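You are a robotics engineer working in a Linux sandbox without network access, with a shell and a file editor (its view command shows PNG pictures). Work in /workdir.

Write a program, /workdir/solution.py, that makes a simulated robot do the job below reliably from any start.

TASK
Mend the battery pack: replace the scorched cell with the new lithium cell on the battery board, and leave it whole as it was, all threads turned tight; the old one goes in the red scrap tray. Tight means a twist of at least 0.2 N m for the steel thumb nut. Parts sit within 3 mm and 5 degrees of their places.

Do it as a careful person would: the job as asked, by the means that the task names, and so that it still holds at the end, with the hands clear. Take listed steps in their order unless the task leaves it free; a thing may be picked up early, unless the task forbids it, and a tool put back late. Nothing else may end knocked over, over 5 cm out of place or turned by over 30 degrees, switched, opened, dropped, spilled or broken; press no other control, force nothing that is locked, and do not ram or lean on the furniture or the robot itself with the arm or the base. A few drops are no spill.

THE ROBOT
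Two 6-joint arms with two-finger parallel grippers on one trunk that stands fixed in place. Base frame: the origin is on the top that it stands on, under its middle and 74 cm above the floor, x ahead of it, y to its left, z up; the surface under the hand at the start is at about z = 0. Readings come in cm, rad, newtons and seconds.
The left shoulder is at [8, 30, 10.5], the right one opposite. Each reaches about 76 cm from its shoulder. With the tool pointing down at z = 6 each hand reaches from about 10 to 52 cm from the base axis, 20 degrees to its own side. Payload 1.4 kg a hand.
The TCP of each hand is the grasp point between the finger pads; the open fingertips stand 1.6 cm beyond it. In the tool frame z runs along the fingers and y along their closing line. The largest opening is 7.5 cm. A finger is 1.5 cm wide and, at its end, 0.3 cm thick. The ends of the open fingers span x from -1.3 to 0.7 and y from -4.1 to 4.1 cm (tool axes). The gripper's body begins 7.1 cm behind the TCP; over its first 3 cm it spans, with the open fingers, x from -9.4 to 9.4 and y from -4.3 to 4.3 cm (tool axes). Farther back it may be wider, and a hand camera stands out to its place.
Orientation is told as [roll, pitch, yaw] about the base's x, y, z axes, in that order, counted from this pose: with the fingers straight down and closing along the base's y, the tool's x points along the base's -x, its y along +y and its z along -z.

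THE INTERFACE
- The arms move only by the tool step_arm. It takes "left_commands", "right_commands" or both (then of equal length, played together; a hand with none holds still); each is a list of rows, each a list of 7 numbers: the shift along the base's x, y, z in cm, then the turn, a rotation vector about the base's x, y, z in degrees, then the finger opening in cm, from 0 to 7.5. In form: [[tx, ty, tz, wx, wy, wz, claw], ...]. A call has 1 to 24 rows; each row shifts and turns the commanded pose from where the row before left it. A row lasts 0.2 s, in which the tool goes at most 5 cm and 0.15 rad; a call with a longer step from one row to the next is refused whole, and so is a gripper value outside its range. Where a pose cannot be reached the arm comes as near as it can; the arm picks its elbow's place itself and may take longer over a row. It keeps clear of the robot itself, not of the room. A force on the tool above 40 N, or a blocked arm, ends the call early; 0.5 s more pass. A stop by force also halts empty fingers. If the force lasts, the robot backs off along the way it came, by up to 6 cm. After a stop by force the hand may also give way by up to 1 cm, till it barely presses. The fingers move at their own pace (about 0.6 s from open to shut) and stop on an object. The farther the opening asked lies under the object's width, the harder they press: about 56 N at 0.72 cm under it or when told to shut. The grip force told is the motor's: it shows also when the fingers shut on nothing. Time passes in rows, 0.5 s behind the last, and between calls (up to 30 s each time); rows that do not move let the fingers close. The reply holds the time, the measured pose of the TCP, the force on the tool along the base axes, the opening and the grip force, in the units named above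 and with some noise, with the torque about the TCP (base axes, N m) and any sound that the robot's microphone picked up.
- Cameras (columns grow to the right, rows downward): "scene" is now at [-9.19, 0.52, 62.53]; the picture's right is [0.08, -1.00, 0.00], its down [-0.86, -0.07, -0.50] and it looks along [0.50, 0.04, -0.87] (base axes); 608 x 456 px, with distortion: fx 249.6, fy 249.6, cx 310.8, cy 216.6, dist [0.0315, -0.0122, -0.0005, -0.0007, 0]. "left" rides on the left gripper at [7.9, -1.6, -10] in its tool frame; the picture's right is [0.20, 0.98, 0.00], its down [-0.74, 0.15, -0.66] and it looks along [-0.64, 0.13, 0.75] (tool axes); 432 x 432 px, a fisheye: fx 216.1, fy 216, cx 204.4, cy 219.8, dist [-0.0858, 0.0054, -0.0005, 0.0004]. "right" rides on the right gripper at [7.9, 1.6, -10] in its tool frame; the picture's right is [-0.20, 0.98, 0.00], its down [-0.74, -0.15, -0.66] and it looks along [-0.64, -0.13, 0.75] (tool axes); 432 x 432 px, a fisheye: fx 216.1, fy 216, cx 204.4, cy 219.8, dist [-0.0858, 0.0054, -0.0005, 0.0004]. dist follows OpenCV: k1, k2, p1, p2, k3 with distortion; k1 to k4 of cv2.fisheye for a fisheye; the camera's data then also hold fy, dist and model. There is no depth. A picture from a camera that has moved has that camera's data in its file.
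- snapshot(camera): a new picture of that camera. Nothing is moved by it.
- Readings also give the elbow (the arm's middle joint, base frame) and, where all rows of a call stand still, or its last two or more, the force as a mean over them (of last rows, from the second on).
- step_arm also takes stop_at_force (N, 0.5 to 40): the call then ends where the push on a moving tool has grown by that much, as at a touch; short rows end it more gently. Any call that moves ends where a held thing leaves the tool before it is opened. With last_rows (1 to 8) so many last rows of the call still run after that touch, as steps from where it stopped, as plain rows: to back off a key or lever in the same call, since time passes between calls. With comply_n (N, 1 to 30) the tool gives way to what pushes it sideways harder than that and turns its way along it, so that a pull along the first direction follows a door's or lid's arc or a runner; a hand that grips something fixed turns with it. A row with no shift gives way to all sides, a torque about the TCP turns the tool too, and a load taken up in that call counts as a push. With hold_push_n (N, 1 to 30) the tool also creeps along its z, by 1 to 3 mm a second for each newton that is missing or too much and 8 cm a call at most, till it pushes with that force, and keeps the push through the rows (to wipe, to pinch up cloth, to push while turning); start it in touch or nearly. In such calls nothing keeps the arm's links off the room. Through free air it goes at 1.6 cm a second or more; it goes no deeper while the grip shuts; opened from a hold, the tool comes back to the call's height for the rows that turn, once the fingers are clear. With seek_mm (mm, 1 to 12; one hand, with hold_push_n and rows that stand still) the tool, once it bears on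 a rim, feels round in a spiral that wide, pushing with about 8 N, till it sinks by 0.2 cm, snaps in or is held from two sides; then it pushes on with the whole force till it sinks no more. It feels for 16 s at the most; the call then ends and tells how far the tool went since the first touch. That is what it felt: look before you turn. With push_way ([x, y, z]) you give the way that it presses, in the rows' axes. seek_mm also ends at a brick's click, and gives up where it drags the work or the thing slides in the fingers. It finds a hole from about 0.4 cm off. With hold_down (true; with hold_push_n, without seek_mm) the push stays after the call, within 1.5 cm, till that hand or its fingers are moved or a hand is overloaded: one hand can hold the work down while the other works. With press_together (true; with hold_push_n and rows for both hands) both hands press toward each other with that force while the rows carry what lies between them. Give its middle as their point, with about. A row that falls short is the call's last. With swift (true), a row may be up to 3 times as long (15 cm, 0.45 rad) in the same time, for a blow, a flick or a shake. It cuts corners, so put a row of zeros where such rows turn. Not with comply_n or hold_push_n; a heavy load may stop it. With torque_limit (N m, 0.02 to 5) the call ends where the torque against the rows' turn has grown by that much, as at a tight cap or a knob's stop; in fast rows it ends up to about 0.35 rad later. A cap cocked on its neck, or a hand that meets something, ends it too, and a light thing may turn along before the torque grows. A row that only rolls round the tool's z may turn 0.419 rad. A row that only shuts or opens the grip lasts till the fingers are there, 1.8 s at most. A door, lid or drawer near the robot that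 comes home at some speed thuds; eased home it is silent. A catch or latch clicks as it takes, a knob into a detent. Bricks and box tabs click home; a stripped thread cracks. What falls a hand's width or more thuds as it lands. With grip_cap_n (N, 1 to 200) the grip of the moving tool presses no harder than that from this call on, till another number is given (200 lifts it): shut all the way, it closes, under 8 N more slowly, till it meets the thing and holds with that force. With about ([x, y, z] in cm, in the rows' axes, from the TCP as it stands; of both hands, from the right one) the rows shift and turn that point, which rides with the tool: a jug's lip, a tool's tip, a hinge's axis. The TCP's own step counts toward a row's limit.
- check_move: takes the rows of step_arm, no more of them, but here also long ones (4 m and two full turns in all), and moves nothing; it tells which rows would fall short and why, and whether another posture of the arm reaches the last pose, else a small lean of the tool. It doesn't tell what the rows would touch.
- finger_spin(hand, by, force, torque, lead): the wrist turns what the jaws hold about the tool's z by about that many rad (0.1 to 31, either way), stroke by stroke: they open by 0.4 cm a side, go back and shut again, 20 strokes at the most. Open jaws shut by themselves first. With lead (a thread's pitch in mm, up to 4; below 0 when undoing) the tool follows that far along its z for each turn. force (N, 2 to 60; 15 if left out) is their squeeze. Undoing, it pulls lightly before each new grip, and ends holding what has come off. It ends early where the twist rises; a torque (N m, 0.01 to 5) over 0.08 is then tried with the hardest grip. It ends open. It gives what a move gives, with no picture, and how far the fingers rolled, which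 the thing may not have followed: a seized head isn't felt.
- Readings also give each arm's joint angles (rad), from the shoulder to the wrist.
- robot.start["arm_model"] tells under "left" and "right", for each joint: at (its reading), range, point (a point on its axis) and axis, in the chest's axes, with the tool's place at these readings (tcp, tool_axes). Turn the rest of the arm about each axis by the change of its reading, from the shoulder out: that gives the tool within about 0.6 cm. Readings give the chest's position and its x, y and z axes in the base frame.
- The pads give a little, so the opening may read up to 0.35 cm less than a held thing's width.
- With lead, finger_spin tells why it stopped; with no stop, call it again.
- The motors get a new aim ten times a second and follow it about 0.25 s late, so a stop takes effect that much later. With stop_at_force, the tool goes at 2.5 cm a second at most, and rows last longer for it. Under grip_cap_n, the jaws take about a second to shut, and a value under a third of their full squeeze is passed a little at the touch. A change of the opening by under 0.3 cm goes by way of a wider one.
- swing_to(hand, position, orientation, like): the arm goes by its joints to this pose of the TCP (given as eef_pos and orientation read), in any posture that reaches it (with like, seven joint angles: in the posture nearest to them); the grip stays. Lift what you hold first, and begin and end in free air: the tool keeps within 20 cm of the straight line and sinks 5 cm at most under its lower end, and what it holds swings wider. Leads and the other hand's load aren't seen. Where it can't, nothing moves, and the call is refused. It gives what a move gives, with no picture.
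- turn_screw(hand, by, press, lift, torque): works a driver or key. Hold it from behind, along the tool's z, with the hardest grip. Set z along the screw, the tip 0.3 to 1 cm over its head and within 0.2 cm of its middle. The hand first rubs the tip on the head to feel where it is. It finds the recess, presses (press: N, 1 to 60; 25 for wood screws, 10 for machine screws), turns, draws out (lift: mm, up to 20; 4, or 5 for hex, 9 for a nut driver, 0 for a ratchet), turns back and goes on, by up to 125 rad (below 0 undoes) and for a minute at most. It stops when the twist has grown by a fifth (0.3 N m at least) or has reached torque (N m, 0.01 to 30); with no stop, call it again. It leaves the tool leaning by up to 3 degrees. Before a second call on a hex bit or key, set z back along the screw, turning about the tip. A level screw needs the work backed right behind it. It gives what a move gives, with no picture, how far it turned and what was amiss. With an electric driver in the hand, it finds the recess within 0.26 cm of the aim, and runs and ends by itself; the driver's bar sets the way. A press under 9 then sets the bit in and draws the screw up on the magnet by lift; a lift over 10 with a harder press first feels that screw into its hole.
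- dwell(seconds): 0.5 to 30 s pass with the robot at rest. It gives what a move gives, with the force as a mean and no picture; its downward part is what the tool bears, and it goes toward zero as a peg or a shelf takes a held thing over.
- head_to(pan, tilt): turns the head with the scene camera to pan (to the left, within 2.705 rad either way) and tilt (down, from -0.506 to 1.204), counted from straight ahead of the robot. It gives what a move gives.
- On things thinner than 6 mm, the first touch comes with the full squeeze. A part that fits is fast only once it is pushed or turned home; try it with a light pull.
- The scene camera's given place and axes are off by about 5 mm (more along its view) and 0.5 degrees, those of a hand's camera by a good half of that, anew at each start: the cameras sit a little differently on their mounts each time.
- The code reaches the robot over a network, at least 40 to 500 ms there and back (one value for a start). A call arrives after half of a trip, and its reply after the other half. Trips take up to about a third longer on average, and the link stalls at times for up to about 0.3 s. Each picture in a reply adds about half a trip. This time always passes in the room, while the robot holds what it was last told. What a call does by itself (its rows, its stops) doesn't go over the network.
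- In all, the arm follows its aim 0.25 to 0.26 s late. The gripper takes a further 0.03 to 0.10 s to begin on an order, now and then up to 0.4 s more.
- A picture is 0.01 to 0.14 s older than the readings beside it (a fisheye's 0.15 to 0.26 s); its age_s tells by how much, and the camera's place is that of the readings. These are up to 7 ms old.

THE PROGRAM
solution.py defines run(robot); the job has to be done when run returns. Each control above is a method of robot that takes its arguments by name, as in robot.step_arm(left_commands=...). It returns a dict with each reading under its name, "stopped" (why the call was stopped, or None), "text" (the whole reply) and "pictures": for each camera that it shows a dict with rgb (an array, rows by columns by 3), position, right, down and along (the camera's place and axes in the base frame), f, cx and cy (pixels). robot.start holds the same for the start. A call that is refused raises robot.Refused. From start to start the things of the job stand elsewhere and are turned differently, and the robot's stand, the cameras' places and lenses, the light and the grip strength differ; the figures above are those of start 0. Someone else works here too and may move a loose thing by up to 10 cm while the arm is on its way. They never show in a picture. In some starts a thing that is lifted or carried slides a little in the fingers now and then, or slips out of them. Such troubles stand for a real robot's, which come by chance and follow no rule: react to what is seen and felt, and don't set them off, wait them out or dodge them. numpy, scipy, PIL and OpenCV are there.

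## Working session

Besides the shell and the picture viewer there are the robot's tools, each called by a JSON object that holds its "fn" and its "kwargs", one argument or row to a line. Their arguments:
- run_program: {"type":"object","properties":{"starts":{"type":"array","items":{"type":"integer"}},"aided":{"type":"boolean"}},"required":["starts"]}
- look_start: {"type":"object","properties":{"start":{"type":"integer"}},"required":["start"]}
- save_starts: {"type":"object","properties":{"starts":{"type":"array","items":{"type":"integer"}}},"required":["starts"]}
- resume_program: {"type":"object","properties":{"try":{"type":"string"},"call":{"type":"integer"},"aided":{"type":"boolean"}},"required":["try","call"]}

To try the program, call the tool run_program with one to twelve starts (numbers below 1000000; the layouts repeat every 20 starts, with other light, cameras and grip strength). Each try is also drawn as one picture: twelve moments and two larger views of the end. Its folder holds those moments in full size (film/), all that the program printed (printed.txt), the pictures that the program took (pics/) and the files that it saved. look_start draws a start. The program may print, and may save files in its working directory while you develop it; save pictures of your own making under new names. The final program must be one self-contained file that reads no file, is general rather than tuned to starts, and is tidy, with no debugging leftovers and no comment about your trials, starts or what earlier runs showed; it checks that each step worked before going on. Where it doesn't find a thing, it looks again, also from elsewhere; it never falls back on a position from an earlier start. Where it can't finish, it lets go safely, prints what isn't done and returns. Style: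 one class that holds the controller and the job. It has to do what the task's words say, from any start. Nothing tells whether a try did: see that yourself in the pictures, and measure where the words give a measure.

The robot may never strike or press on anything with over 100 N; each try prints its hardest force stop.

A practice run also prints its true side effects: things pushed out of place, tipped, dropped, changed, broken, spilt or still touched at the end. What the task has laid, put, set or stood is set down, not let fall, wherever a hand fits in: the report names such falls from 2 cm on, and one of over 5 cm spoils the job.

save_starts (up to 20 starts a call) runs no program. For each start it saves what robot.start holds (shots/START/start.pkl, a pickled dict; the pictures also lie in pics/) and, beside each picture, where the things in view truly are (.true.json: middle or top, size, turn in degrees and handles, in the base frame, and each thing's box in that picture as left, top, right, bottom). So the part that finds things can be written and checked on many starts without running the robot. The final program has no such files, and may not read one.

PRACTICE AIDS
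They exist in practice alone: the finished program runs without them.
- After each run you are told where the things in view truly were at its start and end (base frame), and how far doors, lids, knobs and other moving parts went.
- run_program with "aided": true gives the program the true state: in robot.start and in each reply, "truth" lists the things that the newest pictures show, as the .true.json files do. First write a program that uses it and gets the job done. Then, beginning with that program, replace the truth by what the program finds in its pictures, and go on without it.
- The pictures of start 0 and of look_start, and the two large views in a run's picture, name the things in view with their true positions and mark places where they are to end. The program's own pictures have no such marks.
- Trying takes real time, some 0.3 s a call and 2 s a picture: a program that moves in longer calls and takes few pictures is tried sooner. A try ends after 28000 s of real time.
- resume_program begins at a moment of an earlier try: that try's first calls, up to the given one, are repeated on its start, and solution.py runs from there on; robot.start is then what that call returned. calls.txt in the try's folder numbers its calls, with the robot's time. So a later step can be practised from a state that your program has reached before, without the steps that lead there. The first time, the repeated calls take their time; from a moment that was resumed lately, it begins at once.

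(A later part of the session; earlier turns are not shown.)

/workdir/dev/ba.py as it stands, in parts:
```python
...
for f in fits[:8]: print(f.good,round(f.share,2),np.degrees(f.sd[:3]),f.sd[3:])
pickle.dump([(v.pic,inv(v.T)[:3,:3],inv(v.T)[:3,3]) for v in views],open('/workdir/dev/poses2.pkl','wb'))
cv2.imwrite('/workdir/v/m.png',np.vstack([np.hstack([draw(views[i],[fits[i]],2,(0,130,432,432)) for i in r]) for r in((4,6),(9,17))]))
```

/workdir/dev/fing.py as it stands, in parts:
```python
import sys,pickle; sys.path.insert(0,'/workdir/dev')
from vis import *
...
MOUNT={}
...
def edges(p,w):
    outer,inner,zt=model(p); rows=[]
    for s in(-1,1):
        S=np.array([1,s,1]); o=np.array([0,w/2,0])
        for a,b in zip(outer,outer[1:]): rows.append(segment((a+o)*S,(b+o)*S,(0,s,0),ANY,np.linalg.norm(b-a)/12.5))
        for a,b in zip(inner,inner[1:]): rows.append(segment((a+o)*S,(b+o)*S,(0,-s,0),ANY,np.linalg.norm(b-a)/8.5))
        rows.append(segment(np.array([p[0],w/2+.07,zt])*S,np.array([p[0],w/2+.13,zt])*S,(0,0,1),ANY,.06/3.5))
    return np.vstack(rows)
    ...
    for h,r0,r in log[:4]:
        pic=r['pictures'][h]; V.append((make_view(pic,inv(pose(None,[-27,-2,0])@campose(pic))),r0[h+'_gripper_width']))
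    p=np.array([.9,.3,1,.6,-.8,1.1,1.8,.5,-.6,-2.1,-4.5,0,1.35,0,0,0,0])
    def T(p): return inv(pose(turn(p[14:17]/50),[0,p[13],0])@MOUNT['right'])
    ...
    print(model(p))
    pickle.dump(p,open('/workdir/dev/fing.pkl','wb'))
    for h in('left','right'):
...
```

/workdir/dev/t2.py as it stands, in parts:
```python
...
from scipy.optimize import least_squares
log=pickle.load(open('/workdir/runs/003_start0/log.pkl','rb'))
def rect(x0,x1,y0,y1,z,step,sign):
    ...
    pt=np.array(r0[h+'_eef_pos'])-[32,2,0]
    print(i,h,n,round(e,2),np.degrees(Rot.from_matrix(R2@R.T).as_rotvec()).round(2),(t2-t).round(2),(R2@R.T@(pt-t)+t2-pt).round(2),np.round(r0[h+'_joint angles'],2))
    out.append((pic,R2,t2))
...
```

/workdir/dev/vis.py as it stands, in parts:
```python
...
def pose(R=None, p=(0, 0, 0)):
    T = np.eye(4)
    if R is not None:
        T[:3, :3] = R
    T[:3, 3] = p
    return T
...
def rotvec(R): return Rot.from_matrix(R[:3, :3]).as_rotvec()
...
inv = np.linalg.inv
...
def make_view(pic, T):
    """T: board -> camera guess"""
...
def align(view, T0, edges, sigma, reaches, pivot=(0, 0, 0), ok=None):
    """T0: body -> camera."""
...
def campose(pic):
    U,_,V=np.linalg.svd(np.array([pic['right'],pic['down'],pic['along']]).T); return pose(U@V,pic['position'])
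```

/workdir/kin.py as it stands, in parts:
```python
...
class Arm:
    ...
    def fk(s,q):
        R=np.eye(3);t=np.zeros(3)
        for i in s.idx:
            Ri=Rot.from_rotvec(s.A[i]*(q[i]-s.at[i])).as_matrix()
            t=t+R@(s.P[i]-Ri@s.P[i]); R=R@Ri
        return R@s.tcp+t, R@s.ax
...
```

View /workdir/v/m.png

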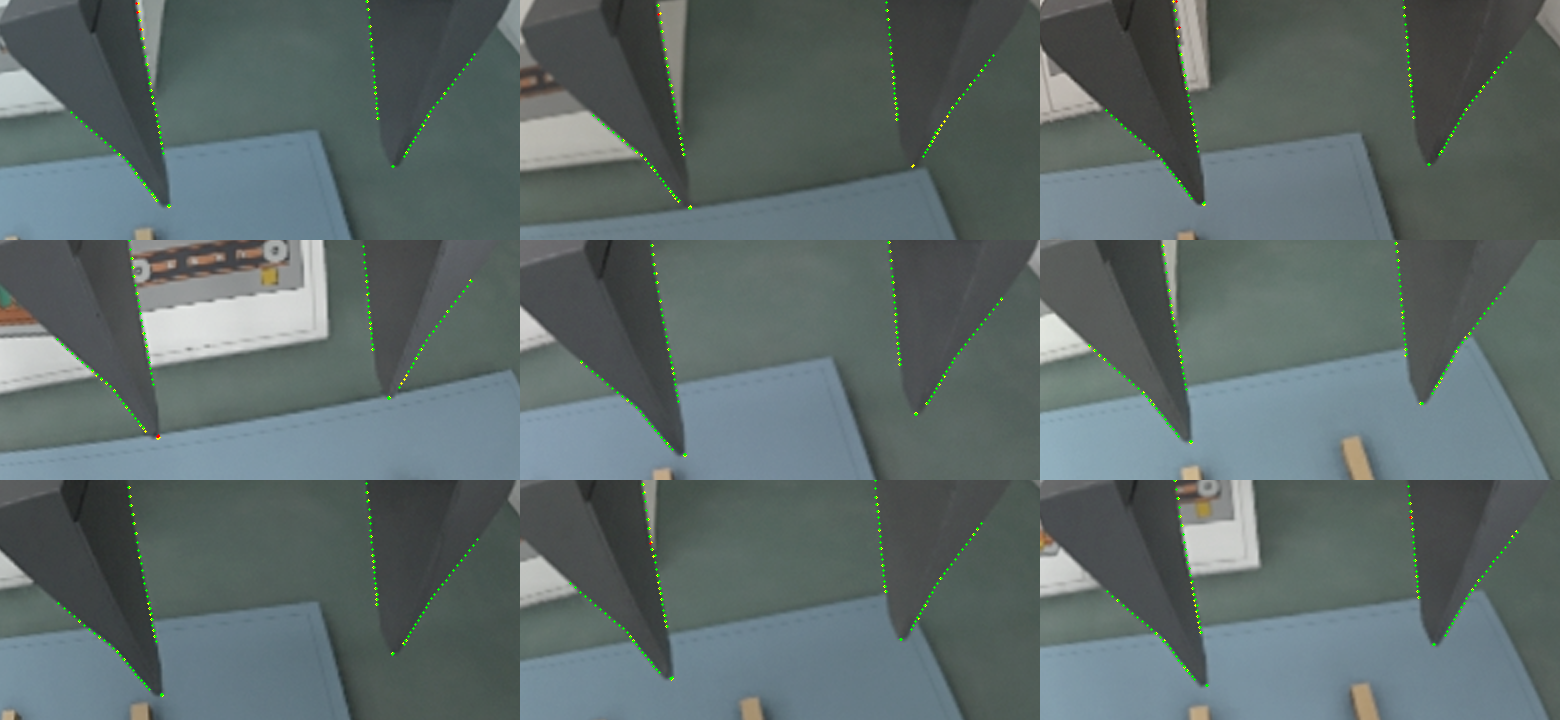

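```bash
cd /workdir; cat > dev/kerr.py <<'EOF'
import sys,pickle; sys.path.insert(0,'/workdir/dev'); sys.path.insert(0,'/workdir')
from vis import *
from fing import *
from kin import Arm
p=pickle.load(open('/workdir/dev/fing.pkl','rb'))
log=pickle.load(open('/workdir/runs/003_start0/log.pkl','rb'))
poses=pickle.load(open('/workdir/dev/poses2.pkl','rb'))
st=pickle.load(open('/workdir/shots/0/start.pkl','rb'))
for h in('right','left'):
    a=Arm(st,h); print(h,a.P,a.A)
    idx=[i for i in range(23) if log[i][0]==h]
    X=[]
    for i in idx:
        pic,R,t=poses[i]; v=make_view(pic,inv(pose(R,t))); w=log[i][1][h+'_gripper_width']
        if w<2.9: continue
        f=align(v,inv(MOUNT[h]),lambda e:edges(p,w)+np.r_[-.2,0,.09,[0]*7],[.006]*3+[.4]*3,(10,6,3,2,1.5),MOUNT[h][:3,3])
        print(w,np.degrees(f.x[:3]),inv(f.T)[:3,3],f.T[:3,3],round(f.share,2)); X.append(f.T)
    Tct=X[0]
    D=[]
    for i in idx:
        pic,R,t=poses[i]; r0=log[i][1]
        true=pose(None,[32,2,0])@pose(R,t)@Tct; read=campose(pic)@inv(MOUNT[h]); q=np.array(r0[h+'_joint angles'])
        pf,Rf=a.fk(q)
        J=np.zeros((6,6))
        for k,j in enumerate(a.idx):
            d=np.zeros(7);d[j]=1e-4; p2,R2=a.fk(q+d); J[:,k]=np.r_[p2-pf,rotvec(R2@Rf.T)]/1e-4
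        e=np.r_[true[:3,3]-read[:3,3],rotvec(true[:3,:3]@read[:3,:3].T)]
        print(q[a.idx],'fk',pf-read[:3,3],'err',e[:3],np.degrees(e[3:]),'dq',np.round(1000*np.linalg.solve(J,e)))
        D.append((J,e))
    W=np.r_[1,1,1,15,15,15]
    A=np.vstack([np.hstack([J,np.eye(6)[:,:3]])*W[:,None] for J,e in D]); b=np.concatenate([e*W for J,e in D])
    x=np.linalg.lstsq(np.vstack([A,np.diag([.1/.03]*6+[.1/.5]*3)]),np.r_[b,np.zeros(9)],rcond=None)[0]
    print(x); print(((A@x-b).reshape(-1,6)/W*[1,1,1,57,57,57]))
EOF
python3 dev/kerr.py; cat > dev/stiff.py <<'EOF'
import re,sys,numpy as np,pickle; sys.path.insert(0,'/workdir')
from kin import *
st=pickle.load(open('/workdir/shots/9/start.pkl','rb')); a=Arm(st,'right')
A=[];b=[]
for l in open('/workdir/runs/004_start9/printed.txt'):
    if not l.startswith('right'): continue
    g=[np.array(x.replace(',',' ').split(),float) for x in re.findall(r'\[([^\]]*)\]',l)]
    q=np.zeros(7); q[a.idx]=g[4]; pf,Rf=a.fk(q); J=np.zeros((6,6))
    for k,j in enumerate(a.idx):
        d=np.zeros(7);d[j]=1e-4; p2,R2=a.fk(q+d); J[:,k]=np.r_[(p2-pf)/100,Rot.from_matrix(R2@Rf.T).as_rotvec()]/1e-4
    M=np.linalg.inv(J.T)[:3]*g[3]/1000
    A.append(np.hstack([M,np.eye(3)])); b.append(g[2])
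A=np.vstack(A);b=np.concatenate(b); x=np.linalg.lstsq(A,b,rcond=None)[0]; print(x,np.std(A@x-b))
EOF
python3 dev/stiff.py
```

```text
right [[  6.   -30.     6.41]
 [  8.   -29.98  10.5 ]
 [  8.   -29.98  10.5 ]
 [ 19.29 -29.87  34.37]
 [ 44.42 -29.63  36.49]
 [ 48.29 -29.6   29.04]
 [ 44.3  -29.59  25.56]] [[ 0.     0.     1.   ]
 [-0.009  1.     0.   ]
 [ 0.     0.     0.   ]
 [-0.009  1.     0.   ]
 [-0.009  1.     0.   ]
 [-1.    -0.009  0.011]
 [-0.011  0.013 -1.   ]]
7.49 [ 0.277  0.042 -0.026] [  7.925   1.835 -10.22 ] [-0.237 -0.569 13.047] 0.99
7.49 [ 0.275  0.013 -0.034] [  7.919   1.839 -10.216] [-0.24  -0.564 13.042] 0.97
6.0 [ 0.28  -0.016 -0.031] [  7.928   1.834 -10.238] [-0.234 -0.566 13.063] 0.94
3.99 [ 0.229 -0.073  0.123] [  7.921   1.811 -10.254] [-0.224 -0.575 13.068] 0.86
2.98 [ 0.183 -0.168  0.021] [  7.87    1.824 -10.226] [-0.221 -0.574 13.017] 0.77
3.98 [ 0.446 -0.177  0.05 ] [  7.923   1.802 -10.322] [-0.239 -0.586 13.121] 0.9
3.98 [ 0.23  -0.133  0.078] [  7.891   1.813 -10.242] [-0.223 -0.576 13.041] 0.79
3.98 [ 0.309 -0.13   0.076] [  7.894   1.806 -10.244] [-0.23  -0.573 13.043] 0.9
3.98 [ 0.275 -0.149  0.061] [  7.883   1.807 -10.212] [-0.224 -0.558 13.012] 0.84
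3.98 [ 0.3   -0.103  0.042] [  7.896   1.813 -10.237] [-0.23  -0.572 13.04 ] 0.83
3.98 [ 0.301 -0.12   0.086] [  7.901   1.805 -10.249] [-0.228 -0.574 13.052] 0.88
3.98 [ 0.239 -0.161  0.102] [  7.898   1.812 -10.267] [-0.225 -0.58  13.064] 0.74
[0.293 0.284 1.457 1.41  1.56  0.288] fk [-0.     0.042 -0.005] err [-0.013  0.118  0.055] [-1.467 -2.258  1.871] dq [ 25. -26.  24. -28.  36.  -8.]
[0.374 0.232 1.642 1.288 1.562 0.37 ] fk [-0.066  0.075  0.017] err [-0.03   0.08   0.038] [-1.486 -2.242  1.807] dq [ 26. -23.  20. -23.  39.  -5.]
[0.372 0.206 1.414 1.494 1.56  0.368] fk [-0.021  0.088 -0.035] err [0.032 0.178 0.018] [-1.505 -2.582  1.611] dq [ 29. -24.  21. -30.  41.  -0.]
[0.686 0.396 1.157 1.489 1.553 0.677] fk [-0.044  0.085 -0.017] err [-0.116  0.388 -0.062] [-1.337 -2.784  1.684] dq [ 33. -13.  14. -24.  49.  -1.]
[0.689 0.485 1.155 1.492 1.56  0.682] fk [-0.029  0.066  0.021] err [-0.017  0.393 -0.095] [-1.11  -2.724  1.676] dq [ 30. -11.  12. -25.  45.  -0.]
[0.764 0.52  1.094 1.503 1.562 0.   ] fk [-0.001  0.051  0.044] err [ 0.057  0.491 -0.011] [-0.923 -2.889  1.301] dq [ 30. -10.  12. -27.  47.   6.]
[ 0.843  0.515  1.129  1.503  1.562 -0.705] fk [-0.013  0.053  0.044] err [0.021 0.682 0.015] [-0.512 -2.917  1.458] dq [ 32. -10.  15. -33.  44.   6.]
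[ 0.92   0.581  0.991  1.497  1.562 -0.656] fk [0.012 0.029 0.005] err [-0.002  0.663  0.077] [-0.512 -2.966  1.771] dq [ 30.  -8.  12. -29.  46.  -4.]
[0.883 0.654 0.86  1.503 1.56  0.079] fk [-0.04   0.054  0.027] err [-0.197  0.72  -0.04 ] [-0.939 -3.062  1.935] dq [ 36.  -4.   6. -23.  52.  -4.]
[0.815 0.656 0.911 1.503 1.562 0.799] fk [-0.012  0.043 -0.013] err [-0.255  0.619 -0.217] [-1.239 -2.853  2.199] dq [ 36.  -3.   6. -21.  51.  -6.]
[0.81  0.497 0.85  1.503 1.553 0.801] fk [-0.086  0.062  0.009] err [-0.355  0.675 -0.065] [-1.464 -3.183  1.42 ] dq [ 42.  -7.   8. -21.  60.  -0.]
[0.843 0.517 0.766 1.522 1.555 0.351] fk [-0.065  0.071  0.016] err [-0.183  0.625  0.086] [-1.064 -3.047  0.206] dq [ 36.  -7.   8. -22.  60.  14.]
[0.663 0.147 1.667 0.838 1.527 0.916] fk [-0.06   0.079 -0.038] err [-0.352  0.382  0.046] [-1.957 -2.866  1.14 ] dq [ 38. -14.  11. -15.  60. -11.]
[ 0.333  0.155  1.56   1.419  1.56  -0.183] fk [-0.026  0.078  0.038] err [-0.005  0.357  0.144] [-1.285 -2.599  1.633] dq [ 34. -29.  23. -30.  36.   5.]
[0.15  0.066 1.67  1.415 1.566 1.178] fk [-0.003  0.053 -0.015] err [-0.218  0.114  0.062] [-1.579 -1.84   2.394] dq [ 26. -26.  17. -19.  32. -15.]
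[ 0.012  0.006 -0.01  -0.019  0.043 -0.022 -0.823  0.358  0.062]
[[-0.043 -0.001 -0.104 -0.492  0.249  0.075]
 [-0.002  0.087 -0.094 -0.292  0.09   0.165]
 [-0.08  -0.017 -0.048 -0.333  0.407  0.242]
 [-0.004  0.069 -0.003  0.203  0.093 -0.013]
 [-0.116  0.062 -0.021  0.056  0.1    0.221]
 [-0.119  0.061 -0.004  0.054  0.182  0.557]
 [-0.056  0.019  0.101 -0.115  0.177  0.476]
 [-0.099  0.099  0.067  0.041  0.114 -0.031]
 [ 0.046 -0.062  0.045  0.331  0.188 -0.328]
 [ 0.038 -0.047  0.101  0.471  0.068 -0.454]
 [ 0.153 -0.092  0.07   0.571  0.269 -0.259]
 [ 0.017 -0.015 -0.006  0.255  0.093  0.826]
 [ 0.225  0.145  0.103  0.635  0.064 -0.524]
 [ 0.041 -0.222 -0.077 -0.611  0.505  0.269]
 [ 0.03  -0.099 -0.132 -0.647  0.139 -0.446]]
left [[ 6.   30.    6.41]
 [ 8.   29.98 10.5 ]
 [ 8.   29.98 10.5 ]
 [19.13 29.86 34.44]
 [44.32 29.6  35.74]
 [48.23 29.56 28.32]
 [44.26 29.56 24.81]] [[ 0.     0.    -1.   ]
 [ 0.01   1.     0.   ]
 [ 0.     0.     0.   ]
 [ 0.01   1.     0.   ]
 [ 0.01   1.     0.   ]
 [ 1.    -0.01  -0.005]
 [ 0.005  0.012  1.   ]]
7.51 [-0.165 -0.067  0.088] [  7.859  -1.709 -10.463] [ 0.097 -0.779 13.174] 0.95
4.01 [-0.166 -0.164  0.062] [  7.901  -1.71  -10.593] [ 0.09 -0.81 13.3 ] 0.83
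3.0 [-0.082 -0.156 -0.029] [  7.893  -1.706 -10.571] [ 0.086 -0.808 13.277] 0.91
4.02 [-0.141 -0.211 -0.04 ] [  7.888  -1.692 -10.555] [ 0.084 -0.789 13.261] 0.84
4.02 [-0.147 -0.108  0.027] [  7.907  -1.708 -10.573] [ 0.091 -0.807 13.288] 0.88
[0.113 0.227 1.517 1.401 1.559 0.11 ] fk [ 0.006  0.084 -0.021] err [0.027 0.202 0.115] [-0.938  2.834  1.98 ] dq [-22.  44. -50.  53. -22.  13.]
[0.602 0.323 1.257 1.482 1.559 0.597] fk [ 0.018  0.07  -0.048] err [ 0.06   0.92  -0.052] [0.932 3.238 1.695] dq [-33.  33. -36.  59. -19.  -2.]
[0.604 0.379 1.288 1.463 1.562 0.597] fk [-0.039  0.028 -0.034] err [0.071 0.935 0.032] [1.009 3.261 1.971] dq [-33.  34. -38.  62. -18.   1.]
[ 0.688  0.414  1.257  1.464  1.566 -0.079] fk [ 0.018  0.041 -0.024] err [ 0.082  1.001 -0.031] [1.242 2.956 2.369] dq [-34.  31. -33.  56. -16.   8.]
[ 0.771  0.386  1.321  1.452  1.566 -0.782] fk [ 0.002  0.08  -0.02 ] err [ 0.074  1.173 -0.225] [1.507 3.152 2.475] dq [-37.  30. -28.  55. -20.   6.]
[ 0.859  0.492  1.143  1.484  1.566 -0.723] fk [0.018 0.028 0.014] err [ 0.172  1.214 -0.279] [1.669 2.817 2.062] dq [-34.  25. -23.  52. -18.   3.]
[0.752 0.574 1.042 1.508 1.566 0.731] fk [ 0.03   0.087 -0.006] err [ 0.034  1.003 -0.161] [1.739 3.259 1.38 ] dq [-27.  36. -41.  67. -17.  -2.]
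[0.258 0.185 1.536 1.431 1.569 0.267] fk [ 0.018  0.072 -0.012] err [-0.031  0.248  0.085] [-0.303  3.076  1.941] dq [-22.  42. -43.  52. -19.  12.]
[-0.005  0.008 -0.004  0.051 -0.019  0.029  1.087  0.442 -0.099]
[[-0.073  0.072 -0.093  0.235  0.445 -0.006]
 [ 0.024 -0.094 -0.051 -0.121  0.064  0.183]
 [ 0.015 -0.107 -0.062 -0.104 -0.027 -0.014]
 [-0.052 -0.043 -0.013 -0.066  0.179 -0.404]
 [-0.038 -0.038  0.099 -0.046 -0.151 -0.484]
 [-0.063  0.018  0.091  0.006  0.093 -0.116]
 [ 0.144 -0.006  0.077 -0.377 -0.191  0.568]
 [-0.001  0.182 -0.044  0.09   0.251  0.04 ]]
[  5.89527263  21.00160813  11.93662751   2.7170369  -33.10375012
   8.80332478  -0.0844514   -0.13915132  -0.03812566] 0.5875909110046152
```

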